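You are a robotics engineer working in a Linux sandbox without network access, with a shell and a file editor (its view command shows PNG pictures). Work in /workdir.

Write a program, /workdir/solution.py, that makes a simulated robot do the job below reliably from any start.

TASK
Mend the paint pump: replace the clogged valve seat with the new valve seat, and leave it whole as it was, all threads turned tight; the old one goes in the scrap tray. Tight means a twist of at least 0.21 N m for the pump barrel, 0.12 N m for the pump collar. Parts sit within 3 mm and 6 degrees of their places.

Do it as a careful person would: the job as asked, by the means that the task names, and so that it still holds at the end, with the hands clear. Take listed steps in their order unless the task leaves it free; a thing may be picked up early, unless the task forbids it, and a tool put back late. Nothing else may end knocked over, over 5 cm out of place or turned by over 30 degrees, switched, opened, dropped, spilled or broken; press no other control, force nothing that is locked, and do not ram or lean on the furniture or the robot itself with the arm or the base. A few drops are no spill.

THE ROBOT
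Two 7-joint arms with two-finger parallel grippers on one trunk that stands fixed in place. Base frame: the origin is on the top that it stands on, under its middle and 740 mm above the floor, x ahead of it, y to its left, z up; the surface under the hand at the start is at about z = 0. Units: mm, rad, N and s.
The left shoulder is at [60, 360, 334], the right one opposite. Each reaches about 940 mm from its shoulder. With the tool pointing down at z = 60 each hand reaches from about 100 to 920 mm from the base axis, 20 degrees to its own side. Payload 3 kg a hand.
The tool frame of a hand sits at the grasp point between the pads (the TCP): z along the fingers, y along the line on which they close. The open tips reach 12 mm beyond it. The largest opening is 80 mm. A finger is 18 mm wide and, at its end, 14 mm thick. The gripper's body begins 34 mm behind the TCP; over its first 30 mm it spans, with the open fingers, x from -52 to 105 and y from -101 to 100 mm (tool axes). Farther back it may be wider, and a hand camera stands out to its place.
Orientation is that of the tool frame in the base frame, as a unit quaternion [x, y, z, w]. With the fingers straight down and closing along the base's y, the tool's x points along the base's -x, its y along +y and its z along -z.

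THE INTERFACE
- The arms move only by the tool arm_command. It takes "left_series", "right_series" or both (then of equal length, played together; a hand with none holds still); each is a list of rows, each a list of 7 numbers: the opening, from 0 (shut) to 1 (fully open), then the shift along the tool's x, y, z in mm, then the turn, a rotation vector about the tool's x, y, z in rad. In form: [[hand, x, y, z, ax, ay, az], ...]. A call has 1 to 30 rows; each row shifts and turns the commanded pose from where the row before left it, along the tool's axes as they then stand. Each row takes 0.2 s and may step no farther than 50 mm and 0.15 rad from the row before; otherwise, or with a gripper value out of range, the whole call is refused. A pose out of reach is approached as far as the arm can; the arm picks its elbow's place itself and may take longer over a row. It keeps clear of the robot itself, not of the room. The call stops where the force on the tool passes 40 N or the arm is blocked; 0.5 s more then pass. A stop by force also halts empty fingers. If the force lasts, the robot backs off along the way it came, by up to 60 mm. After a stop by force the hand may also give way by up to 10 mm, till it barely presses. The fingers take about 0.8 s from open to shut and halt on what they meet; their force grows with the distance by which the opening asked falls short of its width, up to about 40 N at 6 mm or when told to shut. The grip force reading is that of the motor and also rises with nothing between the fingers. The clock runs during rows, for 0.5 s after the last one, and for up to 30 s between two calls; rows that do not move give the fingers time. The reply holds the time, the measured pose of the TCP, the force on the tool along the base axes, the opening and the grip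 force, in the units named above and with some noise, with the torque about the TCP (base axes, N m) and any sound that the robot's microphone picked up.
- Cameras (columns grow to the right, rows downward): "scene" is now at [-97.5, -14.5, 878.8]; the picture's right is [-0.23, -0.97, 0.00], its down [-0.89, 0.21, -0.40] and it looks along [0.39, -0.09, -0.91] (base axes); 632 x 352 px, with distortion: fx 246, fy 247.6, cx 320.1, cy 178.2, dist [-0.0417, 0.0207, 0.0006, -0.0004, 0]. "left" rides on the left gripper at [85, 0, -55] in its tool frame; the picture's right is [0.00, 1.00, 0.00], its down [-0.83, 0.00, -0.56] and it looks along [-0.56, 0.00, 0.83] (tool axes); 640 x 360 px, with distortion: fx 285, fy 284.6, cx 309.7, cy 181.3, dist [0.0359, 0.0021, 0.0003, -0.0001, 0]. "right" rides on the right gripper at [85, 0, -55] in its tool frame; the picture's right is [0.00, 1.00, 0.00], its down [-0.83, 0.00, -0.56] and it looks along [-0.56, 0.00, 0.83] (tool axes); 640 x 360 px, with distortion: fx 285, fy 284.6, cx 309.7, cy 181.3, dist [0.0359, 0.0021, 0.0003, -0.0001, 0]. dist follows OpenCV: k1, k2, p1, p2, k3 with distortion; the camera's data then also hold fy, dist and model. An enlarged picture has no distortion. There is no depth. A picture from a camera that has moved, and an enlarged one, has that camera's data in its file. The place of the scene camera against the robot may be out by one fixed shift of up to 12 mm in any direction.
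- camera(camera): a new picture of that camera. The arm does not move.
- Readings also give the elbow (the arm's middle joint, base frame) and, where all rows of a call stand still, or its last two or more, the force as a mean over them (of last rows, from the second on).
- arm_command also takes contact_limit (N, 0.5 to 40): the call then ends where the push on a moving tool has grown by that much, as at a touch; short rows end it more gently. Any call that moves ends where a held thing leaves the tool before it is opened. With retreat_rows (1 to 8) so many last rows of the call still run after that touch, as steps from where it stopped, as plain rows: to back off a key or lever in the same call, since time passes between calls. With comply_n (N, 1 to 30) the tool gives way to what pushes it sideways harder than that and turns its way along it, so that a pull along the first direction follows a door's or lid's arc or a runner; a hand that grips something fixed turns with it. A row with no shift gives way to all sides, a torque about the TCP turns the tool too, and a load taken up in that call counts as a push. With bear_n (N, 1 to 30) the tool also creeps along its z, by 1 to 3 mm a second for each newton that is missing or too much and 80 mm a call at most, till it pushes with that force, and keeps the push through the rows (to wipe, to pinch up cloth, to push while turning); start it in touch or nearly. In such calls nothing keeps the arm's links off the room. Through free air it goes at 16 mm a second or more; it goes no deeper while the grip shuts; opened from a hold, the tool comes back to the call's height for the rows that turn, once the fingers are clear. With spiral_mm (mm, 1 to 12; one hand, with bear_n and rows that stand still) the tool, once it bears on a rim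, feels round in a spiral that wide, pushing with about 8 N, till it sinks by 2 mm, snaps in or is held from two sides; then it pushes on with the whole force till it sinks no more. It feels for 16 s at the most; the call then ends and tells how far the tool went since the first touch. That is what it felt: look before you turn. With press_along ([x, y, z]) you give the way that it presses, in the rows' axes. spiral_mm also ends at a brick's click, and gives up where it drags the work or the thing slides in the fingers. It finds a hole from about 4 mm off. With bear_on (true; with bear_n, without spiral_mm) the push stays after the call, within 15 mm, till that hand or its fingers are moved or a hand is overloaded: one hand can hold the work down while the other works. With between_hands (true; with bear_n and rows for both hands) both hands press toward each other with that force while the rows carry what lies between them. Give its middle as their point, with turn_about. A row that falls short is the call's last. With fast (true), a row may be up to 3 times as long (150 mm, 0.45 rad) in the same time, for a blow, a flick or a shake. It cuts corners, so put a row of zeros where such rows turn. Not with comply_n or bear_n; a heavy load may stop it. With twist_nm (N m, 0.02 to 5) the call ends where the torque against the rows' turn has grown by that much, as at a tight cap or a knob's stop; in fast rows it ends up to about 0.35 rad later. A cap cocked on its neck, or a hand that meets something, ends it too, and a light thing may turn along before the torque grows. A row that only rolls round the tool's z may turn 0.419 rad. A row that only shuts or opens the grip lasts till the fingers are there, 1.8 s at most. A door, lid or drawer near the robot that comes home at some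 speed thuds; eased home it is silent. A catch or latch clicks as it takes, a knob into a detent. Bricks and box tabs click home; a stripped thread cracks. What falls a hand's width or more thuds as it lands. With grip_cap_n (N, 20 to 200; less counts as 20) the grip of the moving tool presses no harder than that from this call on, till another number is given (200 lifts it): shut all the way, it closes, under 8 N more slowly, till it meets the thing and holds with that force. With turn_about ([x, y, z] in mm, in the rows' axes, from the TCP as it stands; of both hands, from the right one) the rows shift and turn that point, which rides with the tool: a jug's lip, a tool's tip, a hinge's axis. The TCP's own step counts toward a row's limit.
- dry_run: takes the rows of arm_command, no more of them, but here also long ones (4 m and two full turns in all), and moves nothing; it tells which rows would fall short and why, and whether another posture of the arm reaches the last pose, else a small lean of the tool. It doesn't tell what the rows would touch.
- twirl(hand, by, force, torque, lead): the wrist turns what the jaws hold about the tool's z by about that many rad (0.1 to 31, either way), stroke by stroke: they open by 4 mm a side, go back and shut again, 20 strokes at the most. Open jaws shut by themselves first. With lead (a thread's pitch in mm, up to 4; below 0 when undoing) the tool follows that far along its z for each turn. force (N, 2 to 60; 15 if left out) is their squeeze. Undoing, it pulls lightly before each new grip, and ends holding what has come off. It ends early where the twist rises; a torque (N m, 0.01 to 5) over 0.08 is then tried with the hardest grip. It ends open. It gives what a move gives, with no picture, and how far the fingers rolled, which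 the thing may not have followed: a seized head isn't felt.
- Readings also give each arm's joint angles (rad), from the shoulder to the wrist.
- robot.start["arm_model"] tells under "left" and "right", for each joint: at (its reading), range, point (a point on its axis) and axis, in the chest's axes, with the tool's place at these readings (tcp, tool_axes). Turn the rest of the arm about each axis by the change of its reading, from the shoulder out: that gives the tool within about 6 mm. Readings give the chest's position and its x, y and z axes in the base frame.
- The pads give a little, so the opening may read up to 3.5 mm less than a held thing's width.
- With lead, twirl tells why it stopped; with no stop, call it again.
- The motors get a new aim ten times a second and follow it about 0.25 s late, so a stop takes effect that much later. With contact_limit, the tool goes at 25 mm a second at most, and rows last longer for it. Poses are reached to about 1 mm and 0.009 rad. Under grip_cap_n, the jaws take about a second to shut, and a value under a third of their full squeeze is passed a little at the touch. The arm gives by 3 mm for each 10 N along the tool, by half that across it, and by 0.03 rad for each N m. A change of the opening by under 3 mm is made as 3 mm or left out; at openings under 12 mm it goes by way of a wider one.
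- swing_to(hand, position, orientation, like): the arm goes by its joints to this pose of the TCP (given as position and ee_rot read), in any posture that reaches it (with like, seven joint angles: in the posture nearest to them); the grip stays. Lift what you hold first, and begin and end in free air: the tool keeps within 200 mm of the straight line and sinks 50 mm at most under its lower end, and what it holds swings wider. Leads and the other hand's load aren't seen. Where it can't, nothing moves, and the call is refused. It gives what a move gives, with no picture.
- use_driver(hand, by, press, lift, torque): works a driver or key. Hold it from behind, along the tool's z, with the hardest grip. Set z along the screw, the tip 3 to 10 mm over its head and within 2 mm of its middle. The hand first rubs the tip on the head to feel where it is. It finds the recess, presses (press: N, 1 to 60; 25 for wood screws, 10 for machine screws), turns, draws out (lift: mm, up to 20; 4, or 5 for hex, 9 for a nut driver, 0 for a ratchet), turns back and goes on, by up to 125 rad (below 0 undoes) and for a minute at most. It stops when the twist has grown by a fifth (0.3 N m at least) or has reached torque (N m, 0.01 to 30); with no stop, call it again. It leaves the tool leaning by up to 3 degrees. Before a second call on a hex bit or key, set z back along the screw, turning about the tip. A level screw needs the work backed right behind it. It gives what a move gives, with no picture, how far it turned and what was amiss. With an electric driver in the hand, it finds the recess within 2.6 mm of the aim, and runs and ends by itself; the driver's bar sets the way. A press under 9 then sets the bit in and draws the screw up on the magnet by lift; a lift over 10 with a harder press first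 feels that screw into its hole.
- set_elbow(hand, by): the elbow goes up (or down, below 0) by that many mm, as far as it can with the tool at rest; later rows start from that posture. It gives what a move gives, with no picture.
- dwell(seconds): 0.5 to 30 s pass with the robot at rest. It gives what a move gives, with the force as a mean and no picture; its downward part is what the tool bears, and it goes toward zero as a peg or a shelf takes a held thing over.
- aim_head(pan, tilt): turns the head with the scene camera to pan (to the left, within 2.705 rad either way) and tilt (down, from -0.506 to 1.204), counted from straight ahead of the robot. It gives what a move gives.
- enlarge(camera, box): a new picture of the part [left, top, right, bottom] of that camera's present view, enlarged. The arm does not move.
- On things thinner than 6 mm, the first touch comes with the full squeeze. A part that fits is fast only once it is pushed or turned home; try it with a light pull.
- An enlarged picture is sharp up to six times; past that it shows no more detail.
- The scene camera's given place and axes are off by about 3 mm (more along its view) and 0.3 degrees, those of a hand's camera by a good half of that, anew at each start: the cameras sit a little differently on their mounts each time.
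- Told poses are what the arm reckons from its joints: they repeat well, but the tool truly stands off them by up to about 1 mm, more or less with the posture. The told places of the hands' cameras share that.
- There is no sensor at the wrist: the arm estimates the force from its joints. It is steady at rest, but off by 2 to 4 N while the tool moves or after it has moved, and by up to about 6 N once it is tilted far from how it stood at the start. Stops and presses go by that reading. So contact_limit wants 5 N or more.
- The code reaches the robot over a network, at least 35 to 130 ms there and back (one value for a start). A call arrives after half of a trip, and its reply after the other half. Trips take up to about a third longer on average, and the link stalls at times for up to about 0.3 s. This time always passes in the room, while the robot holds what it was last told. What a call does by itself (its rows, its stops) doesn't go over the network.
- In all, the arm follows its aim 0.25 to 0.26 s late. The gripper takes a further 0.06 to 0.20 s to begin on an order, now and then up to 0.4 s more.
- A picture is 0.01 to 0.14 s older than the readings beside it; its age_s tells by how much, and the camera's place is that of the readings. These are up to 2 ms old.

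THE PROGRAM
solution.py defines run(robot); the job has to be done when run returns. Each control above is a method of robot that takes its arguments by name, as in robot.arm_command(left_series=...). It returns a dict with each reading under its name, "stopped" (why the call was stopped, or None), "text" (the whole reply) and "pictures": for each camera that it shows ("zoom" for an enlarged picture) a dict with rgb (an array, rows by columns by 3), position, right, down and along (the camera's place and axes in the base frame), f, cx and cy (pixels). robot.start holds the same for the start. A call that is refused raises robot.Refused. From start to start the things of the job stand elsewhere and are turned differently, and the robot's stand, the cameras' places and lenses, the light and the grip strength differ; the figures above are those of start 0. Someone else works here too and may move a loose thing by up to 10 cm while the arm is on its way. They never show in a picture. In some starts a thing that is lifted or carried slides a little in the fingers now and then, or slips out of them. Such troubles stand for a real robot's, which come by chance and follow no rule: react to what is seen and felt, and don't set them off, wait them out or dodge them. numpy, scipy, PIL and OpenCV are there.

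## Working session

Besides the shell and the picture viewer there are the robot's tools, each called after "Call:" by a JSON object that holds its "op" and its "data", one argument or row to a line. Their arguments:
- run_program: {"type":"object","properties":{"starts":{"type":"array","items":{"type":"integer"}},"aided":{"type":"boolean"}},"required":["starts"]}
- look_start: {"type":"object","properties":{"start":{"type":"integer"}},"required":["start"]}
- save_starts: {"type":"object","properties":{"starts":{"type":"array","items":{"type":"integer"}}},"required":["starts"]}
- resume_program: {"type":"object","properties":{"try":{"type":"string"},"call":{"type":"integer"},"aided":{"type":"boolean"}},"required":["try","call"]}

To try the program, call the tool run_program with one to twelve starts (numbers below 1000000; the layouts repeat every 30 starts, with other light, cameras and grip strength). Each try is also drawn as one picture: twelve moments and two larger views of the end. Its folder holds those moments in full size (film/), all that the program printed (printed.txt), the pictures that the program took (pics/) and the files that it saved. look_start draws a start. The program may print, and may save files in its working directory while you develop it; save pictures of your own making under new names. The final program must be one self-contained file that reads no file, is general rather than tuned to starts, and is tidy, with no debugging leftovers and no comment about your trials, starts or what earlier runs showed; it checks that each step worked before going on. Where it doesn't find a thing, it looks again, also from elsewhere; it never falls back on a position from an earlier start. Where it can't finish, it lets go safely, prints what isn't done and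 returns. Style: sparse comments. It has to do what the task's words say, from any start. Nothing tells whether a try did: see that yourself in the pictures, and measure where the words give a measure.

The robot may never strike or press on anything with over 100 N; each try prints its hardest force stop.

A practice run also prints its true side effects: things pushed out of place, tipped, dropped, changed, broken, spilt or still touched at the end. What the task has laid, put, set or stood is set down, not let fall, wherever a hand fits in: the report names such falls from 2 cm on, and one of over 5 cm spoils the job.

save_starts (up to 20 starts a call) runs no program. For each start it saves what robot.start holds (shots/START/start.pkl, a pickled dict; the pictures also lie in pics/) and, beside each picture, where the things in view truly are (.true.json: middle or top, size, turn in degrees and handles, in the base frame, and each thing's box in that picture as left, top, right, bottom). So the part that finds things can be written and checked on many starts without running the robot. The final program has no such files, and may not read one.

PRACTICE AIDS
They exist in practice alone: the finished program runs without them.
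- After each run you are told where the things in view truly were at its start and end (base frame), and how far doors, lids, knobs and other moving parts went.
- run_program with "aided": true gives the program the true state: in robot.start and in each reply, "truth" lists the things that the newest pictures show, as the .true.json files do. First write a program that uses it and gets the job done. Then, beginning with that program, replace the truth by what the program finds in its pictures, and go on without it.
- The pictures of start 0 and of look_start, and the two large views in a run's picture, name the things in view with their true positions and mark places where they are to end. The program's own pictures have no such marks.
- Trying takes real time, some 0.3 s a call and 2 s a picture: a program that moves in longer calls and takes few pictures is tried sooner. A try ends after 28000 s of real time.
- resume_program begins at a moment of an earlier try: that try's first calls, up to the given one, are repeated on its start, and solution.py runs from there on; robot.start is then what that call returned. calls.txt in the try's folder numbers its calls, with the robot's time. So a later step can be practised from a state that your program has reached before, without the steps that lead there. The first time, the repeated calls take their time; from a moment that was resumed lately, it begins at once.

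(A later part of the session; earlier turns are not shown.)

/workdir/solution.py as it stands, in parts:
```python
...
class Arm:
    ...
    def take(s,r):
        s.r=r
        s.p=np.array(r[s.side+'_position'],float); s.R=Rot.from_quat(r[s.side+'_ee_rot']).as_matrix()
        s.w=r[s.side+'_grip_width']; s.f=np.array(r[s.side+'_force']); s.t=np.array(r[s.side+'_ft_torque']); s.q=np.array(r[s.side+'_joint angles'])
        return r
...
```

View /workdir/pics/m.png

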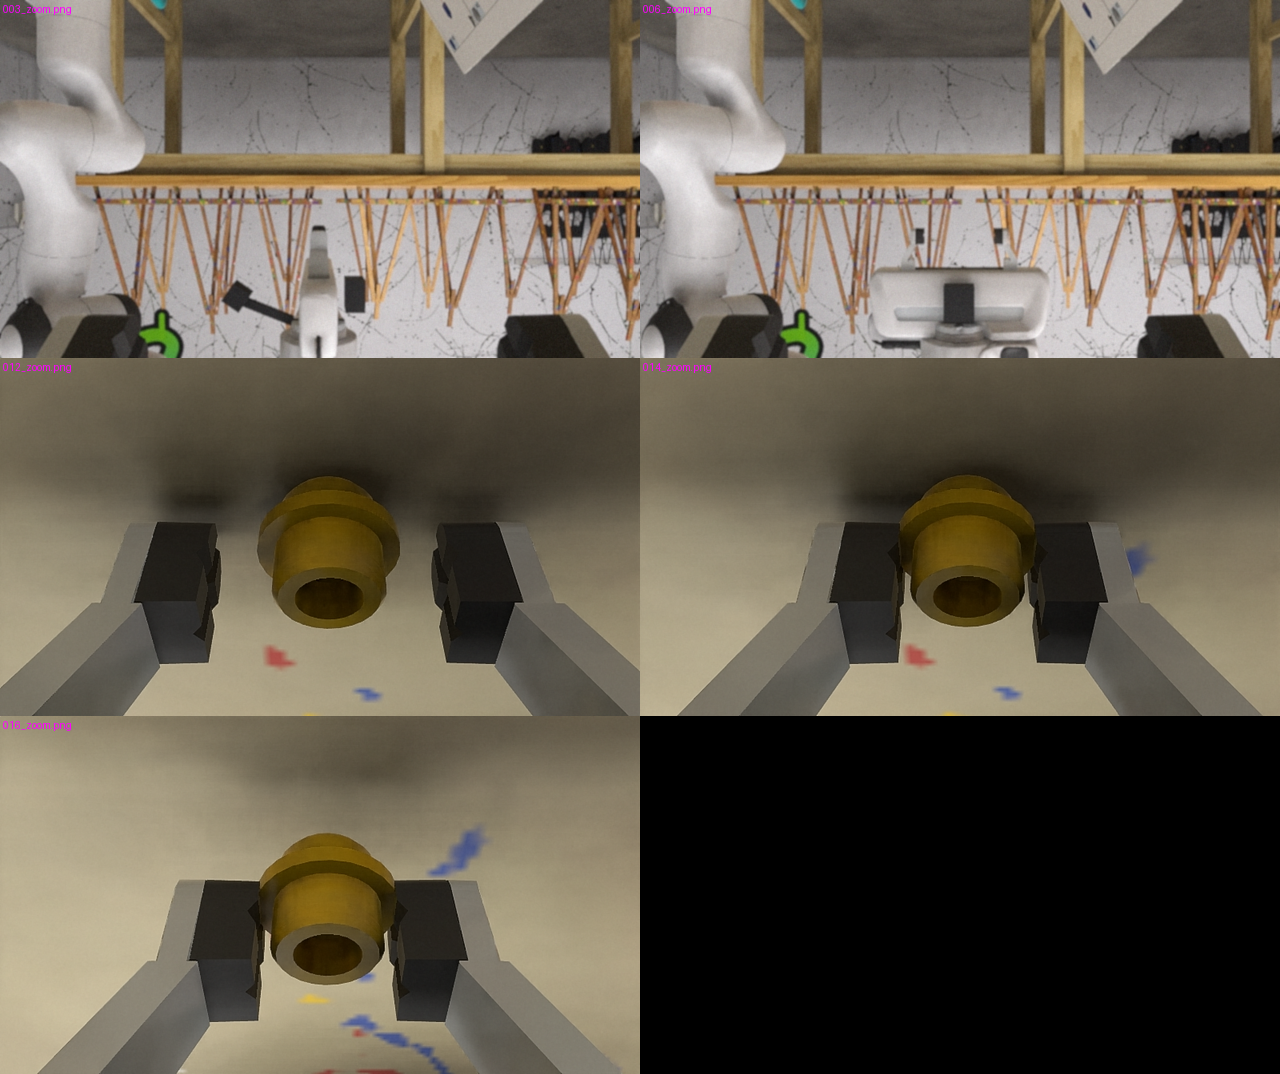

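```bash
cd /workdir
cd dev; cat > a1.py <<'EOF'
import numpy as np, time, pickle
from scipy.spatial.transform import Rotation as Rot
np.set_printoptions(precision=2, suppress=True, linewidth=200)
def log(*a):
    with open('log.txt','a') as f: print(*a,file=f)
DOWN = np.diag([-1., 1, -1]); UP=np.array([0,0,1.])
def turn(axis, angle):
    x,y,z=axis
    K=np.array([[0,-z,y],[z,0,-x],[-y,x,0]])
    return np.eye(3)+np.sin(angle)*K+(1-np.cos(angle))*K@K
def down(yaw=0., tilt=0.):
    return turn(UP,yaw)@DOWN@turn((0,1,0),tilt)
class Fail(Exception): pass
def block(x,y,z,step=14):
    g=[np.linspace(a,b,max(2,int(np.ceil((b-a)/step))+1)) for a,b in (x,y,z)]
    P=np.stack(np.meshgrid(*g),-1).reshape(-1,3)
    return P[((P==P.min(0))|(P==P.max(0))).any(1)]
BODY=np.vstack([block((-24,24),(-101,101),(-100,-34)),block((-52,-24),(-16,16),(-80,-38)),block((24,102),(-20,20),(-85,-42))])
def hand_points(w):
    f=np.vstack([block((-9,9),(w/2,w/2+14),(-10,12),9),block((-10,10),(w/2+4,w/2+28),(-34,-14),10)])
    return np.vstack([BODY,f,f*[1,-1,1]])
class Cyl:
    def __init__(s,xy,r,top): s.xy=np.array(xy[:2],float); s.r=r; s.top=top
    def dist(s,P):
        a=np.hypot(P[:,0]-s.xy[0],P[:,1]-s.xy[1])-s.r; b=P[:,2]-s.top
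        return np.hypot(np.maximum(a,0),np.maximum(b,0))+np.minimum(np.maximum(a,b),0)
class Box:
    def __init__(s,xy,yaw,half,top,tent=False): s.xy=np.array(xy[:2],float); s.yaw=yaw; s.half=half; s.top=top; s.tent=tent
    def dist(s,P):
        L=np.abs((P[:,:2]-s.xy)@turn(UP,s.yaw)[:2,:2])
        d=np.c_[L-s.half,P[:,2]-s.top]
        if s.tent: d[:,1]=(L[:,1]-s.half[1]*(1-P[:,2]/s.top))*s.top/np.hypot(s.top,s.half[1])-4
        return np.linalg.norm(np.maximum(d,0),axis=1)+np.minimum(d.max(1),0)
class Arm:
    def __init__(s, robot, side):
        s.robot=robot; s.side=side; s.take(robot.start); s.g=1.; s.sync()
        m=robot.start['arm_model'][side]; c=np.array(robot.start['chest position'])
        s.at=np.array(m['at']); s.rng=np.array(m['range']); s.pt=np.array(m['point'])+c; s.ax=np.array(m['axis']); s.ax/=np.linalg.norm(s.ax,axis=1)[:,None]
        s.tcp=np.array(m['tcp'])+c; s.R0=np.array(m['tool_axes']).T; s.sign=s.ax[0,2]
    def fk(s,q):
        R=np.eye(3); t=np.zeros(3); P=[];A=[]
        for i in range(7):
            P.append(R@s.pt[i]+t); A.append(R@s.ax[i])
            Ri=turn(s.ax[i],q[i]-s.at[i]); t=t+R@(s.pt[i]-Ri@s.pt[i]); R=R@Ri
        return R@s.tcp+t,R@s.R0,np.array(P),np.array(A)
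    def ik(s,p,R):
        az=np.arctan2(*(p-s.pt[0])[1::-1]); yaw=np.arctan2(R[1,1],R[0,1])-np.pi/2; mid=s.rng[6].mean()
        q=np.array([s.sign*az,0.2,0,2.3,0,0.7,(s.sign*(az-yaw)-mid+np.pi)%(2*np.pi)+mid-np.pi]); free=[0,1,3,4,5,6]
        for it in range(30):
            t,Q,P,A=s.fk(q)
            e=np.r_[(p-t)/300,Rot.from_matrix(R@Q.T).as_rotvec()]
            if np.linalg.norm(e)<3e-4:
                return q if (q>s.rng[:,0]+0.05).all() and (q<s.rng[:,1]-0.05).all() and q[3]>0.9 else None
            J=np.vstack([np.cross(A,t-P).T/300,A.T])[:,free]
            d=J.T@np.linalg.solve(J@J.T+1e-4*np.eye(6),e)
            q[free]+=d*min(1,0.5/np.abs(d).max())
    def sync(s): s.cp=s.p.copy(); s.cR=s.R.copy()
    def take(s,r):
        s.r=r
        s.p=np.array(r[s.side+'_position'],float); s.R=Rot.from_quat(r[s.side+'_ee_rot']).as_matrix()
        s.w=r[s.side+'_grip_width']; s.f=np.array(r[s.side+'_force']); s.t=np.array(r[s.side+'_ft_torque']); s.q=np.array(r[s.side+'_joint angles'])
        return r
    def show(s,tag=''):
        yaw=np.degrees(np.arctan2(-s.R[1,0],-s.R[0,0]))
        extra=[l[:110] for l in s.r['text'].split('\n') if not l.startswith(('left_','right_','chest','head pan','time_s','left joints','right joints'))]
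        log(f"[{tag}] t={s.r['time_s']} p={s.p} yaw={yaw:.1f} z={np.degrees(s.R[:2,2]).round(1)} w={s.w} f={s.f} tz={s.t[2]} q3={s.q[2]:.2f} {extra or ''}")
    def cmd(s,rows,**kw):
        r=s.take(s.robot.arm_command(**{s.side+'_series':[[float(v) for v in r] for r in rows]},**kw))
        for w in rows:
            s.cp=s.cp+s.cR@np.array(w[1:4],float); s.cR=s.cR@Rot.from_rotvec(w[4:7]).as_matrix()
        if r['stopped'] or 'bear_n' in kw or 'comply_n' in kw: s.sync()
        return r
    def line(s,p,R=None,step=30,**kw):
        R=s.cR if R is None else R
        d=np.array(p,float)-s.cp; rv=Rot.from_matrix(s.cR.T@R).as_rotvec()
        n=max(1,int(np.ceil(max(np.linalg.norm(d)/step,np.linalg.norm(rv)/0.14))))
        rows=[[s.g,*((s.cR@Rot.from_rotvec(rv*i/n).as_matrix()).T@d/n),*(rv/n)] for i in range(n)]
        for i in range(0,n,30):
            if s.cmd(rows[i:i+30],**kw)['stopped']: return False
        return True
    def settle(s,p,R,tol=0.4):
        for i in range(4):
            e=np.array(p)-s.p; er=Rot.from_matrix(R@s.R.T).as_rotvec()
            if np.linalg.norm(e[:2])<tol and abs(e[2])<2*tol and np.linalg.norm(er)<0.012: break
            s.line(s.cp+e*0.7,Rot.from_rotvec(er*0.5).as_matrix()@s.cR)
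    def swing(s,p,R,q=None):
        q=s.ik(p,R) if q is None else q
        s.take(s.robot.swing_to(hand=s.side,position=[float(v) for v in p],orientation=Rot.from_matrix(R).as_quat().tolist(),like=q.tolist()))
        s.cp=np.array(p,float); s.cR=R
        if s.r['stopped']: s.sync(); s.show('swing stopped')
    def grip(s,w,**kw):
        s.g=min(1.,w/80)
        return s.cmd([[s.g,0,0,0,0,0,0]],**kw)
    def roll(s,by,lead=0,rate=0.4,**kw):
        n=int(np.ceil(abs(by)/rate))
        return s.cmd([[s.g,0,0,by/n*lead/2/np.pi,0,0,by/n]]*n,**kw)
    def gap(s,q,w,obs):
        p,R,P,A=s.fk(q)
        pts=hand_points(w)@R.T+p
        C=np.array([p-R[:,2]*135,P[6],P[5],*(P[5]+(P[3]-P[5])*k for k in (.25,.5,.75))]); rad=np.array([62,58,62,62,62,62])
        return min(min(o.dist(pts).min(),(o.dist(C)-rad).min()) for o in obs)
#          foot height radius tcp width
PARTS={'head':(256,28,60,16,30,'pump head'),'collar':(214,16,22,14,44,'pump collar'),'plunger':(204,64,13,51,12,'pump plunger'),'barrel':(132,92,20,73,38,'pump barrel'),
 'spring':(174,30,10,24,20,'spring'),'cage':(147,35,13,21,25,'poppet cage'),'poppet':(150,18,8,19.5,16,'steel poppet'),'old':(136,20,13,24.5,18,'clogged valve seat'),'new':(136,20,13,24.5,18,'valve seat')}
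ORDER=['old','poppet','cage','spring','barrel','plunger','collar','head']
class Job:
    def __init__(s,robot):
        s.robot=robot; s.a=Arm(robot,'right'); s.l=Arm(robot,'left'); s.T={}; s.note(robot.start)
        s.stack=list(ORDER); s.loose={}
    def note(s,r):
        for o in r.get('truth',[]):
            old=s.T.get(o['name'])
            s.T[o['name']]=o
        return {o['name']:o for o in r.get('truth',[])}
    def obstacles(s,skip=None):
        o=[Cyl(s.axis,79,122),Cyl(s.axis,20,144),Cyl((0,0),68,50),Cyl((0,0),42,900),Cyl((60,360),115,420),s.leaflet,s.tray]
        o+=[Cyl(s.axis,PARTS[n][2],PARTS[n][0]+PARTS[n][1]) for n in s.stack if n!=skip]
        o+=[Cyl(p,PARTS[n][2],p[2]+PARTS[n][1]) for n,p in s.loose.items() if n!=skip]
        return o
    def top(s): return max([144]+[PARTS[n][0]+PARTS[n][1] for n in s.stack])
    def travel(s,p,R,held=None):
        a=s.a; p=np.array(p,float); obs=s.obstacles()
        extra=None
        if held:
            r=PARTS[held][2]; extra=block((-20,60 if held=='head' else r),(-min(r,20),min(r,20)),(0,PARTS[held][3]),10)
        def free(q0,q1):
            for k in np.linspace(0,1,14)[1:-1]:
                q=q0+(q1-q0)*k
                if a.gap(q,a.w,obs)<5: return False
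                if held:
                    t,Q,_,_=a.fk(q)
                    if min(o.dist(extra@Q.T+t).min() for o in obs)<5: return False
            return True
        for z in (0,*range(int(max(a.cp[2],p[2])),460,25)):
            way=[(np.r_[a.cp[:2],z],a.cR)]*int(z>a.cp[2]+3)+[(np.r_[p[:2],z],R)]*int(z>p[2]+3)+[(p,R)]
            qs=[a.q]+[a.ik(*w) for w in way]
            if all(q is not None for q in qs) and all(free(u,v) for u,v in zip(qs,qs[1:])):
                for w,q in zip(way,qs[1:]):
                    a.swing(*w,q); s.check(held)
                return
        raise Fail(f'no way to {p}')
    def check(s,held):
        if held and s.a.w<PARTS[held][4]-5:
            s.a.show('DROPPED '+held); log('since lift',s.a.r['time_s']-s.t0); raise Fail('dropped '+held)
    def grasps(s,foot,n,obs,tilts=(0,),R0=None):
        best=None
        for tilt in tilts:
            for yaw in np.radians(np.arange(-30,211,15)):
                R=down(yaw,tilt); p=foot+UP*PARTS[n][3]
                qs=[s.a.ik(p+UP*h,R) for h in (0,60,220)]
                if any(q is None for q in qs): continue
                g=min(s.a.gap(q,PARTS[n][4]+20,obs) for q in qs)
                sc=min(g,22)-abs(yaw-np.pi/2)*4-abs(tilt)*30
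                if g>4 and (best is None or sc>best[0]): best=(sc,R)
        return best
    def spot(s,n):
        best=None; obs=s.obstacles(); H=PARTS[n][1]
        cands=[np.r_[s.axis+r*np.array([np.cos(t),np.sin(t)]),0] for r in (150,180,220,260,300) for t in np.radians(np.arange(0,360,15))]
        for c in cands:
            d=min(o.dist((c+UP*5)[None])[0] for o in obs)
            if d<PARTS[n][2]+25 or c[1]<-380: continue
            me=Cyl(c,PARTS[n][2],H)
            if any(s.a.gap(q,45,[me])<15 for q in s.reserved): continue
            b=s.grasps(c,n,obs)
            if b:
                sc=b[0]-np.linalg.norm(c[:2]-s.axis)*0.1
                if best is None or sc>best[0]: best=(sc,c,b[1])
            if best and best[0]>22-np.linalg.norm(c[:2]-s.axis)*0.1-6: break
        log('spot',n,best[:2])
        return best[1:]
    def lower(s,z,held):
        a=s.a
        a.line(np.r_[a.cp[:2],z-4],step=1.5,contact_limit=6); s.check(held)
        return a.p[2]-z
    def lift_off(s,n,R=None):
        a=s.a; foot,h,r,tcp,w,_=PARTS[n]; R=down(np.pi/2)
        p=np.r_[s.axis,foot+tcp]
        a.grip(w+20)
        s.travel(np.r_[s.axis,s.top()+25],R)
        a.line(p); a.settle(p,R); a.grip(0,grip_cap_n=200); a.show('grip '+n)
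        s.raise_(n)
    def raise_(s,n):
        a=s.a; s.stack.remove(n); s.t0=a.r['time_s']
        a.line(np.r_[s.axis,s.top()+PARTS[n][3]+(22 if n=='head' else 12)],step=10); s.check(n); a.show('lifted')
    def park(s,n,c,R):
        a=s.a; tcp=PARTS[n][3]
        s.travel(c+UP*(tcp+35),R,n)
        a.line(c+UP*(tcp+5),step=12); s.check(n)
        e=s.lower(c[2]+tcp,n); a.show(f'parked {n} dz={e:.1f}'); log('   held',a.r['time_s']-s.t0)
        a.grip(PARTS[n][4]+20); a.line(c+UP*(PARTS[n][1]+35)); s.loose[n]=c; s.rot[n]=R
    def fetch(s,n):
        a=s.a; foot,h,r,tcp,w,name=PARTS[n]; a.grip(w+20)
        for k in range(3):
            c=s.loose[n]; R=s.rot.get(n)
            if R is None: R=s.grasps(c,n,s.obstacles(n),(0,0.15,0.3,-0.15))[1]
            s.travel(c+UP*(h+40),R)
            o=s.note(s.robot.camera(camera='right')).get(name)
            if o is None:
                o=s.note(s.robot.camera(camera='scene')).get(name); log('not seen by hand',o)
                if o is None: raise Fail('lost '+n)
            now=np.r_[o['centre'][:2],c[2]]
            if n=='head': t=np.radians(o['yaw']); now[:2]-=20.7*np.array([np.cos(t),np.sin(t)])
            if np.linalg.norm(now-c)<2.5 and o['tilt']<10: break
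            log('MOVED',n,c,o); s.loose[n]=now
            if o['tilt']>10: raise Fail('tipped')
            s.rot[n]=down(np.radians(o['yaw']+180)) if n=='head' else None
        p=c+UP*tcp; a.line(p); a.settle(p,R); a.grip(0); a.show('grip '+n); del s.loose[n]; s.t0=a.r['time_s']
        a.line(p+UP*30,step=12); s.check(n)
        return turn(UP,np.pi/2-(np.arctan2(R[1,1],R[0,1])-np.pi/2))@R
    def insert(s,n,R,rest=0):
        a=s.a; foot,h,r,tcp,w,name=PARTS[n]
        entry=s.top()
        s.travel(np.r_[s.axis,entry+tcp+12],R,n)
        p=np.r_[s.axis,entry+tcp+2.5]; a.line(p,step=8); a.settle(p,R); s.check(n)
        o=s.note(s.robot.camera(camera='right')).get(name); log('   in hand',o and (o['centre'],o['tilt'],o['yaw']),a.p)
        if n=='barrel':
            a.line(np.r_[a.cp[:2],foot+tcp+16],step=4,contact_limit=8); a.show('over stack')
        if n=='collar':
            a.line(np.r_[a.cp[:2],foot+tcp+16],step=3,contact_limit=8); a.show('over rod')
        if n=='head':
            a.line(np.r_[a.cp[:2],foot+tcp-8],step=1.5,contact_limit=22); e=a.p[2]-foot-tcp
        else: e=s.lower(foot+tcp+rest,n)
        a.show(f'inserted {n} dz={e:.1f}'); log('   held',a.r['time_s']-s.t0); s.stack.append(n)
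    def leave(s,n):
        a=s.a; a.grip(PARTS[n][4]+20); a.line(np.r_[s.axis,s.top()+25])
        o=s.note(s.robot.camera(camera='right')).get(PARTS[n][5]); log('   now',n,o and (o['centre'],o['tilt'],o['yaw']))
    def unscrew(s,n,strokes):
        a=s.a; foot,h,r,tcp,w,_=PARTS[n]; a.grip(w+20); S=4.4
        q=a.ik(np.r_[s.axis,230],down(0)); mid=q[6]-a.rng[6].mean(); R=down(mid-S/2)
        s.travel(np.r_[s.axis,s.top()+25],down(np.pi/2)); a.swing(a.cp,down(mid)); a.roll(S/2)
        for k in range(9):
            rise=k*S*3/2/np.pi
            p=np.r_[s.axis,max(235,foot+tcp+rise) if n=='collar' else foot+tcp+rise]; a.line(p,R); a.settle(p,R,0.6); a.grip(0)
            s.t0=a.r['time_s']
            if k==0: a.roll(-0.4,3,0.1); a.roll(-S+0.4,3)
            else: a.roll(-S,3)
            a.show('unscrew'); s.check(n)
            if k+1>=strokes:
                z=a.p[2]; a.line(a.cp+UP*3,step=1.5); a.show('pull')
                if a.p[2]-z>2 and a.f[2]>-5: break
                a.line(a.cp-UP*3)
            a.grip(w+20); a.roll(S)
        s.raise_(n)
    def screw(s,n,torque):
        a=s.a; foot,h,r,tcp,w,name=PARTS[n]; S=4.4
        q=a.ik(np.r_[s.axis,230],down(0)); mid=q[6]-a.rng[6].mean(); R=down(mid+S/2)
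        z=a.p[2]; by=mid+S/2-np.pi/2
        a.roll(-by); a.show('back')
        for k in range(8):
            a.line(a.cp-UP*1.0)
            r=a.roll(S,3,0.3,twist_nm=0.25); a.show('screw'); 
            o=s.note(s.robot.camera(camera='right')).get(name); log('   now',n,o and (o['centre'],o['tilt'],o['yaw']))
            if r['stopped'] or o['foot_top_z'][0]<=foot+2: break
            a.grip(w+20); z=max(a.p[2],238.5) if n=='collar' else a.p[2]
            a.roll(-S); p=np.r_[s.axis,z]; a.line(p,R); a.settle(p,R,0.6); a.grip(0)
        a.grip(w+20); p=np.r_[s.axis,237 if n=='collar' else foot+tcp]; a.line(p); a.line(p,down(np.pi/2)); a.settle(p,down(np.pi/2))
        a.take(s.robot.twirl(hand='right',by=6.,force=30,torque=torque,lead=3)); a.sync(); a.show('twirl'); a.g=a.w/80
        a.line(a.cp,down(np.pi/2))
    def run(s):
        a=s.a; s.rot={}
        s.l.swing(np.array([250,520,450.]),down(0))
        s.axis=np.array(s.T['pump collar']['centre'][:2])
        L=s.T['leaflet']; s.leaflet=Box(L['centre'],np.radians(L['yaw']),(210,97),265,True)
        L=s.T['pump scrap']; s.tray=Box(L['top'],np.radians(L['yaw']),(65,50),28)
        for dy in (0,-150,150):
            if 'valve seat' in s.T: break
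            s.travel(np.r_[s.axis+[100,dy],400],down(np.pi/2)); s.note(s.robot.camera(camera='right'))
        s.loose['new']=np.r_[s.T['valve seat']['centre'][:2],0]
        b=s.grasps(s.loose['new'],'new',s.obstacles('new'),(0,0.15,0.3,-0.15)); log('new',s.loose['new'],b and b[0])
        s.reserved=[a.ik(s.loose['new']+UP*24,b[1])]
        best=None
        for u in (-35,0,35):
            for v in (-20,0,20):
                c=np.r_[s.tray.xy,4]+turn(UP,s.tray.yaw)@[u,v,0]
                b=s.grasps(c,'old',[o for o in s.obstacles() if o is not s.tray],(0,0.15,0.3))
                if b and (best is None or b[0]-np.hypot(u,v)*0.1>best[0]): best=(b[0]-np.hypot(u,v)*0.1,c,b[1])
        log('tray',best and best[:2]); scrap=best[1:]; s.reserved.append(a.ik(best[1]+UP*24,best[2]))
        lid={'spring':np.radians(200),'cage':np.radians(-20),'poppet':np.radians(90)}
        for n in ORDER[::-1]:
            if n=='old': c,R=scrap
            elif n in lid: c=np.r_[s.axis+52*np.array([np.cos(lid[n]),np.sin(lid[n])]),122]; R=down(lid[n]%np.pi+ (np.pi if n=='spring' else 0)) if n!='poppet' else down(np.pi/2); R=down(np.pi/2) if n=='poppet' else down(np.radians(20 if n=='spring' else 160))
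            else: c,R=s.spot(n)
            if n in ('collar','barrel'): s.unscrew(n,4 if n=='collar' else 6)
            else: s.lift_off(n)
            tray=s.tray
            if n=='old': s.tray=Cyl((0,0),1,1)
            s.park(n,c,R); s.tray=tray
        for n in ['new']+ORDER[1:]:
            R=s.fetch(n)
            s.insert(n,R,{'barrel':8,'collar':4}.get(n,0))
            if n in ('collar','barrel'): s.screw(n,0.3 if n=='barrel' else 0.18)
            s.leave(n)
        s.travel(np.r_[s.axis+[0,-200],400],down(np.pi/2))
def run(robot):
    j=Job(robot)
    try: j.run(); print('DONE')
    except Fail as e:
        print('FAIL',e); log('FAIL',e); robot.dwell(seconds=4)
        j.a.line(np.r_[j.a.cp[:2],420]); j.a.swing(np.array([300,-500,450.]),down(0))
        for o in robot.camera(camera='scene')['truth']:
            if 'tilt' in o and o['name'] not in ('leaflet','paint tub','table easel','scrap tray'): log('   ',o['name'],o['centre'],o['tilt'])
        robot.enlarge(camera='scene',box=[180,90,460,300])
EOF
cp a1.py ../solution.py
cat > fake.py <<'EOF'
"""Kinematic stand-in to catch crashes."""
import pickle,json,sys,numpy as np,time,importlib.util
from scipy.spatial.transform import Rotation as Rot
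spec=importlib.util.spec_from_file_location('sol','/workdir/solution.py'); S=importlib.util.module_from_spec(spec); spec.loader.exec_module(S)
class Fake:
    class Refused(Exception): pass
    def __init__(s,n):
        s.start=pickle.load(open(f'/workdir/shots/{n}/start.pkl','rb')); s.start['truth']=json.load(open(f'/workdir/shots/{n}/pics/000_scene.true.json'))['things']
        s.r=dict(s.start); s.r['text']=''; s.A={k:S.Arm(s,k) for k in ('left','right')}; s.n=0
    def out(s,side):
        a=s.A[side]; q=a.ik(a.p,a.R); s.n+=1
        s.r.update({side+'_position':a.p.tolist(),side+'_ee_rot':Rot.from_matrix(a.R).as_quat().tolist(),side+'_grip_width':45}); 
        if q is not None: s.r[side+'_joint angles']=q.tolist()
        else: print('no ik',a.p)
        return dict(s.r)
    def arm_command(s,right_series=None,**kw):
        a=s.A['right']; assert len(right_series)<=30
        for w in right_series: a.p=a.p+a.R@np.array(w[1:4]); a.R=a.R@Rot.from_rotvec(w[4:]).as_matrix()
        return s.out('right')
    def swing_to(s,hand,position,orientation,like):
        a=s.A[hand]; a.p=np.array(position); a.R=Rot.from_quat(orientation).as_matrix(); return s.out(hand)
    def twirl(s,**kw): return s.out('right')
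    def dwell(s,**kw): return s.out('right')
    def enlarge(s,**kw): return {}
    def camera(s,**kw):
        j=s.job; T=[]
        for n,c in j.loose.items():
            c=c.copy()
            if n=='head': c[1]-=20.7
            T.append(dict(name=S.PARTS[n][5],centre=list(c),tilt=0,yaw=-90,foot_top_z=[0,0]))
        for n in j.stack: T.append(dict(name=S.PARTS[n][5],centre=[*j.axis,0],tilt=0,yaw=-90,foot_top_z=[0,0]))
        return {'truth':T}
for n in map(int,sys.argv[1:]):
    f=Fake(n); j=S.Job(f); f.job=j; t=time.time(); S.log=lambda *a: print('  ',*a) if a[0] in ('spot','new','tray') else None
    try: j.run(); print(n,'ok',f.n,time.time()-t)
    except Exception as e: print(n,'ERR',repr(e))
EOF
python3 fake.py 0 1 4 6 10
```

```text
   new [ 371. -109.    0.] 22.0
   tray (np.float64(17.968871125850725), array([204.56, -77.25,   4.  ]))
   spot head (np.float64(2.9528024488034035), array([194.12, 190.  ,   0.  ]))
   spot collar (np.float64(-1.9112292257043464), array([350., -50.,   0.]))
   spot plunger (np.float64(1.6328458663958365), array([220.1,  25. ,   0. ]))
   spot barrel (np.float64(3.7240848368781485), array([425. , -29.9,   0. ]))
0 ok 253 5.540930509567261
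   new [119. -14.   0.] 8.243213666582735
   tray (np.float64(13.468871125850725), array([ 193.62, -106.06,    4.  ]))
   spot head (np.float64(4.0), array([172.72, 177.28,   0.  ]))
   spot collar (np.float64(-1.2359877559829933), array([473.87,  96.59,   0.  ]))
   spot plunger (np.float64(2.6435627728950593), array([338.82, -94.89,   0.  ]))
   spot barrel (np.float64(1.0033834753767845), array([406.07, -56.07,   0.  ]))
1 ok 255 5.236141920089722
   new [331.  19.   0.] None
4 ERR TypeError("'NoneType' object is not subscriptable")
   new [169. 157.   0.] -2.775687086577639
   tray (np.float64(20.952802448803403), array([174., -61.,   4.]))
   spot head (np.float64(4.0), array([346.59, -23.87,   0.  ]))
   spot collar (np.float64(1.9056048976067999), array([473.87, 196.59,   0.  ]))
   spot plunger (np.float64(2.9528024488034035), array([144.12,  60.  ,   0.  ]))
   spot barrel (np.float64(4.0), array([427.28, 277.28,   0.  ]))
6 ERR Fail('no way to [300.  150.  180.5]')
   new [116. -48.   0.] 7.453511449361015
   tray None
10 ERR TypeError("'NoneType' object is not subscriptable")
```

```bash
cd /workdir/dev; sed -i 's/np.radians(np.arange(-30,211,15))/np.radians(np.arange(-90,270,15))/; s/(0,0.15,0.3,-0.15)/(0,0.15,0.3,-0.15,-0.3,-0.5)/g; s/if a.gap(q,a.w,obs)<5/if a.gap(q,a.w,obs)<2/' a1.py; cp a1.py ../solution.py; python3 fake.py 0 3 4 5 6 7 8 9 11 12 13 2>&1 | grep -v spot
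```

```text
   new [ 371. -109.    0.] 22.0
   tray (np.float64(17.968871125850725), array([204.56, -77.25,   4.  ]))
0 ok 252 7.935788631439209
   new [416.  18.   0.] 7.462398509258666
   tray (np.float64(18.858407346410207), array([161.,   1.,   4.]))
3 ok 253 8.087920665740967
   new [331.  19.   0.] None
4 ERR TypeError("'NoneType' object is not subscriptable")
   new [466. -21.   0.] 9.595251987951748
   tray (np.float64(20.0), array([194.67, -65.83,   4.  ]))
5 ok 253 8.617908239364624
   new [169. 157.   0.] -1.63668959100419
   tray (np.float64(20.952802448803403), array([174., -61.,   4.]))
6 ok 253 9.535274505615234
   new [446. -45.   0.] 18.858407346410207
   tray (np.float64(22.0), array([ 358., -174.,    4.]))
7 ok 251 9.214805841445923
   new [272. -28.   0.] 16.452802448803403
   tray (np.float64(22.0), array([ 330., -179.,    4.]))
8 ok 250 8.271054029464722
   new [243. -29.   0.] 22.0
   tray (np.float64(18.5), array([ 301.54, -143.32,    4.  ]))
9 ok 250 9.471913576126099
   new [302. -81.   0.] 22.0
   tray (np.float64(8.796796920708811), array([ 138.99, -113.39,    4.  ]))
11 ok 252 12.83197808265686
   new [180. -14.   0.] 19.905604897606807
   tray (np.float64(9.5), array([ 175.61, -132.01,    4.  ]))
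12 ok 248 11.15791654586792
   new [213.  39.   0.] 20.952802448803403
   tray (np.float64(14.0), array([182.87, -93.05,   4.  ]))
13 ok 250 9.060217142105103
```

Call:
{"op": "run_program", "data": {
  "starts": [0,5,7,8],
  "aided": true
}}

```text
start 0: the program ran to its end; ended at 553 s after 347 calls; force stops 0; side effects: none; picture: runs/013_start0/film.png
truly, at the start (base frame, mm): valve seat middle [371.0, -109.0, 10.0], turned 58.0 degrees; pump barrel middle [350.0, 100.0, 178.0], turned -90.0 degrees; pump collar middle [350.0, 100.0, 222.0], turned -90.0 degrees; pump head middle [350.0, 79.0, 270.0], turned -90.0 degrees; pump scrap top [188.0, -114.0, 4.0], turned -144.0 degrees; leaflet middle [615.0, 11.0, 133.0], turned -88.0 degrees; paint tub middle [350.0, 100.0, 72.0], turned -90.0 degrees
truly, at the end (base frame, mm): pump plunger middle [351.0, 101.0, 236.0], turned -92.0 degrees; pump barrel middle [351.0, 100.0, 179.0], turned -2.0 degrees; pump collar middle [351.0, 100.0, 223.0], turned -6.0 degrees; pump head middle [351.0, 80.0, 269.0], turned -90.0 degrees; clogged valve seat middle [211.0, -73.0, 14.0], turned -94.0 degrees; pump scrap top [192.0, -108.0, 4.0], turned -149.0 degrees; paint tub middle [351.0, 100.0, 72.0], turned 0.0 degrees; scrap tray middle [192.0, -108.0, 14.0], turned -149.0 degrees; leaflet middle [615.0, 11.0, 133.0], turned -88.0 degrees
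DONE

start 5: the program ran to its end; ended at 419 s after 297 calls; force stops 0; side effects: none; picture: runs/013_start5/film.png
truly, at the start (base frame, mm): valve seat middle [466.0, -21.0, 10.0], turned 120.0 degrees; pump barrel middle [350.0, 100.0, 178.0], turned -90.0 degrees; pump collar middle [350.0, 100.0, 222.0], turned -90.0 degrees; pump head middle [350.0, 79.0, 270.0], turned -90.0 degrees; pump scrap top [176.0, -73.0, 4.0], turned -69.0 degrees; leaflet middle [630.0, -155.0, 133.0], turned -97.0 degrees; easel back leg middle [953.0, 300.0, 553.0], turned to -0.0 degrees (shut 0.0, open 30.0); paint tub middle [350.0, 100.0, 72.0], turned -90.0 degrees; table easel middle [966.0, 448.0, 605.0], turned 175.0 degrees
truly, at the end (base frame, mm): valve seat middle [349.0, 99.0, 146.0], turned -79.0 degrees; pump plunger middle [414.0, -30.0, 10.0], turned -78.0 degrees; pump barrel middle [349.0, 99.0, 178.0], turned -71.0 degrees; pump collar middle [527.0, 149.0, 8.0], turned 26.0 degrees; pump head middle [200.0, 170.0, 14.0], turned -75.0 degrees; clogged valve seat middle [203.0, -65.0, 14.0], turned -91.0 degrees; pump scrap top [185.0, -72.0, 4.0], turned -70.0 degrees
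truly, parts that move: easel back leg turns from 0 (shut) to 30 (open) degrees: -0 at the start, -0 to -0 on the way, -0 at the end
FAIL dropped plunger

start 7: the program crashed; ended at 16 s after 9 calls; force stops 0; side effects: pump head is still touched; picture: runs/013_start7/film.png
truly, at the start (base frame, mm): valve seat middle [446.0, -45.0, 10.0], turned -130.0 degrees; pump barrel middle [350.0, 150.0, 178.0], turned -90.0 degrees; pump collar middle [350.0, 150.0, 222.0], turned -90.0 degrees; pump head middle [350.0, 129.0, 270.0], turned -90.0 degrees; pump scrap top [358.0, -174.0, 4.0], turned -116.0 degrees; leaflet middle [639.0, -36.0, 133.0], turned -89.0 degrees
truly, at the end (base frame, mm): valve seat middle [446.0, -45.0, 10.0], turned -130.0 degrees; pump plunger middle [350.0, 149.0, 236.0], turned -90.0 degrees; pump barrel middle [350.0, 150.0, 178.0], turned -90.0 degrees; pump collar middle [350.0, 150.0, 222.0], turned -90.0 degrees; pump head middle [349.0, 129.0, 305.0], turned -90.0 degrees; pump scrap top [358.0, -174.0, 4.0], turned -116.0 degrees; paint tub middle [350.0, 150.0, 72.0], turned -90.0 degrees; leaflet middle [639.0, -36.0, 133.0], turned -89.0 degrees; scrap tray middle [358.0, -174.0, 14.0], turned -116.0 degrees
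Traceback (most recent call last):
  File "solution.py", line 296, in run
    try: j.run(); print('DONE')
         ~~~~~^^
  File "solution.py", line 287, in run
    s.park(n,c,R); s.tray=tray
    ~~~~~~^^^^^^^
  File "solution.py", line 187, in park
    s.travel(c+UP*(tcp+35),R,n)
    ~~~~~~~~^^^^^^^^^^^^^^^^^^^
  File "solution.py", line 139, in travel
    a.swing(*w,q); s.check(held)
    ~~~~~~~^^^^^^
  File "solution.py", line 88, in swing
    s.take(s.robot.swing_to(hand=s.side,position=[float(v) for v in p],orientation=Rot.from_matrix(R).as_quat().tolist(),like=q.tolist()))
           ~~~~~~~~~~~~~~~~^^^^^^^^^^^^^^^^^^^^^^^^^^^^^^^^^^^^^^^^^^^^^^^^^^^^^^^^^^^^^^^^^^^^^^^^^^^^^^^^^^^^^^^^^^^^^^^^^^^^^^^^^^^^^^
Refused: it found no way there; nothing moved

start 8: the program ran to its end; ended at 545 s after 347 calls; force stops 0; side effects: none; picture: runs/013_start8/film.png
truly, at the start (base frame, mm): valve seat middle [272.0, -28.0, 10.0], turned 150.0 degrees; pump barrel middle [350.0, 100.0, 178.0], turned -90.0 degrees; pump collar middle [350.0, 100.0, 222.0], turned -90.0 degrees; pump head middle [350.0, 79.0, 270.0], turned -90.0 degrees; pump scrap top [330.0, -179.0, 4.0], turned 143.0 degrees; leaflet middle [612.0, -47.0, 133.0], turned -81.0 degrees; easel back leg middle [953.0, 301.0, 553.0], turned to -0.0 degrees (shut 0.0, open 30.0); table easel middle [966.0, 448.0, 605.0], turned 175.0 degrees
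truly, at the end (base frame, mm): pump barrel middle [350.0, 100.0, 179.0], turned 63.0 degrees; pump collar middle [350.0, 100.0, 226.0], turned -27.0 degrees; pump head middle [350.0, 79.0, 269.0], turned -90.0 degrees; clogged valve seat middle [330.0, -179.0, 14.0], turned -90.0 degrees; pump scrap top [330.0, -179.0, 4.0], turned 143.0 degrees; paint tub middle [350.0, 100.0, 72.0], turned 4.0 degrees; scrap tray middle [330.0, -179.0, 14.0], turned 143.0 degrees; leaflet middle [612.0, -47.0, 133.0], turned -81.0 degrees
truly, parts that move: easel back leg turns from 0 (shut) to 30 (open) degrees: -0 at the start, -0 to -0 on the way, -0 at the end
DONE
```

```bash
cd /workdir; ls runs | tail -5; for d in $(ls -d runs/* | tail -4); do echo == $d; grep -E "DROP|since|FAIL|MOVED|inserted|twirl|stopped'" $d/log.txt | cut -c1-130; done
```

```text
012_start0
013_start0
013_start5
013_start7
013_start8
== runs/013_start0
[inserted new dz=1.2] t=257.2 p=[350.1 100.3 161.7] yaw=89.8 z=[-0.  -0.2] w=17.1 f=[0.2 0.9 2.2] tz=0.07 q3=0.02 ['stopped in row
[inserted poppet dz=3.8] t=273.6 p=[350.  100.6 173.3] yaw=90.0 z=[-0.1 -0.2] w=14.3 f=[-1.   0.6  0.5] tz=0.09 q3=0.06 ['stopped 
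[inserted cage dz=-2.5] t=294.6 p=[350.1 100.8 165.5] yaw=89.8 z=[ 0.2 -0.1] w=24.5 f=[-1.2 -0.2  5.1] tz=0.06 q3=0.01 
[inserted spring dz=-2.3] t=311.6 p=[350.4 100.2 195.7] yaw=90.0 z=[0.  0.2] w=19.8 f=[ 0.1 -0.1  2.9] tz=0.08 q3=0.07 
[inserted barrel dz=0.8] t=330.8 p=[349.9  99.3 213.8] yaw=90.0 z=[0.  0.2] w=38.4 f=[-0.5 -1.   0.4] tz=0.04 q3=0.18 ['stopped in
[twirl] t=398.9 p=[351.2 100.2 201.5] yaw=106.0 z=[-0.1  0.5] w=58.6 f=[-0.3  0.5  0.3] tz=0.03 q3=0.49 ['fingers rolled: 6.004', 
[inserted plunger dz=-0.1] t=418.9 p=[350.5  99.9 254.9] yaw=89.8 z=[-0.  -0.2] w=11.2 f=[0.7 2.1 2. ] tz=0.1 q3=-0.07 ['stopped i
[inserted collar dz=5.4] t=440.7 p=[351.1  99.5 237.4] yaw=89.9 z=[ 0.2 -0.2] w=42.8 f=[2.  0.5 0.8] tz=-0.03 q3=0.12 ['stopped in
[twirl] t=524.1 p=[351.1  99.6 233.8] yaw=105.8 z=[-0.1  0.1] w=64.8 f=[ 0.8  1.2 -0.3] tz=-0.11 q3=0.50 ['fingers rolled: 6.004',
[inserted head dz=-0.6] t=548.2 p=[351.2 100.5 271.4] yaw=90.0 z=[0.3 0.5] w=29.4 f=[ 0.6 -0.4 13.4] tz=-0.24 q3=-0.06 ['heard: sn
== runs/013_start5
MOVED new [466. -21.   0.] {'name': 'valve seat', 'centre': [520.0, -24.0, 10.0], 'size': [25.0, 25.0, 20.0], 'yaw': 118.0, 'tilt'
[inserted new dz=8.3] t=261.4 p=[350.2 100.6 168.8] yaw=90.0 z=[ 0.1 16.9] w=17.2 f=[ 0.  -1.   0.6] tz=0.0 q3=0.10 ['stopped in r
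[inserted poppet dz=-1.3] t=274.3 p=[349.6 100.  168.2] yaw=89.8 z=[ 0.2 -0. ] w=14.5 f=[ 0.  -1.   0.2] tz=0.03 q3=0.01 ['stopped
[inserted cage dz=-2.4] t=291.6 p=[349.9 100.3 165.6] yaw=90.2 z=[0.1 0.2] w=24.8 f=[-0.3 -0.5  1.2] tz=0.04 q3=0.03 
[inserted spring dz=-2.6] t=308.6 p=[350.4  99.7 195.4] yaw=89.8 z=[ 0.1 -0.1] w=19.7 f=[-0.1 -1.4 -0.1] tz=0.07 q3=0.08 
[inserted barrel dz=1.1] t=327.4 p=[349.5  99.7 214.1] yaw=90.1 z=[-0.1  0.1] w=38.2 f=[ 0.5 -2.8  0.6] tz=0.13 q3=0.06 ['stopped 
[twirl] t=396.6 p=[349.4  99.3 204.3] yaw=4.6 z=[-0.1 -0.1] w=58.6 f=[-1.6 -1.  -1.7] tz=0.06 q3=0.04 ['fingers rolled: 1.117', 's
[DROPPED plunger] t=409.3 p=[360.9 -40.9 156.5] yaw=90.0 z=[0.4 0.2] w=0.0 f=[-0.4 -0.7 -1.1] tz=0.05 q3=0.06 ['stopped (right han
since lift 2.400000000000034
FAIL dropped plunger
== runs/013_start7
== runs/013_start8
[inserted new dz=0.1] t=269.2 p=[350.3 100.2 160.6] yaw=89.9 z=[0.2 8.6] w=17.6 f=[ 0.6 -0.9  1.3] tz=-0.05 q3=0.04 ['stopped in r
[inserted poppet dz=-1.0] t=285.1 p=[350.4 100.3 168.5] yaw=90.2 z=[ 0.4 -0.1] w=14.1 f=[-1.6 -0.6  0.3] tz=0.1 q3=0.03 ['stopped 
[inserted cage dz=-1.7] t=305.4 p=[350.2 100.3 166.3] yaw=89.9 z=[-0.2  0. ] w=24.6 f=[-0.3 -2.4  2.5] tz=0.1 q3=0.00 
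[inserted spring dz=-2.4] t=325.6 p=[350.  100.3 195.6] yaw=90.0 z=[-0.1  0.1] w=19.8 f=[ 0.2 -1.9  2.3] tz=-0.13 q3=0.06 
[inserted barrel dz=1.0] t=348.9 p=[350.   99.6 214. ] yaw=89.8 z=[-0.2  0. ] w=38.1 f=[-0.2 -3.   0.2] tz=-0.13 q3=0.04 ['stopped
[twirl] t=418.9 p=[349.2 100.1 204.1] yaw=61.5 z=[0. 0.] w=58.6 f=[-1.5  0.  -2.9] tz=-0.08 q3=0.18 ['fingers rolled: 1.501', 'str
[inserted plunger dz=0.2] t=440.6 p=[350.1  99.9 255.2] yaw=89.9 z=[-0.1  0.2] w=11.2 f=[-0.4 -1.4  1.3] tz=-0.07 q3=-0.12 ['stopp
[inserted collar dz=5.5] t=463.0 p=[349.4 100.5 237.5] yaw=89.8 z=[0. 0.] w=42.2 f=[-1.5 -1.8 -0.4] tz=-0.01 q3=0.17 ['stopped in 
[twirl] t=519.4 p=[349.9  99.9 234.2] yaw=105.5 z=[-0.6 -0.2] w=64.3 f=[-1.3 -1.1 -0.5] tz=-0.33 q3=0.41 ['fingers rolled: 6.004',
[inserted head dz=-0.9] t=540.3 p=[350.3 101.4 271.1] yaw=90.2 z=[0.2 0.4] w=29.4 f=[-1.  -2.7 14.3] tz=0.01 q3=-0.05 ['heard: sna
```

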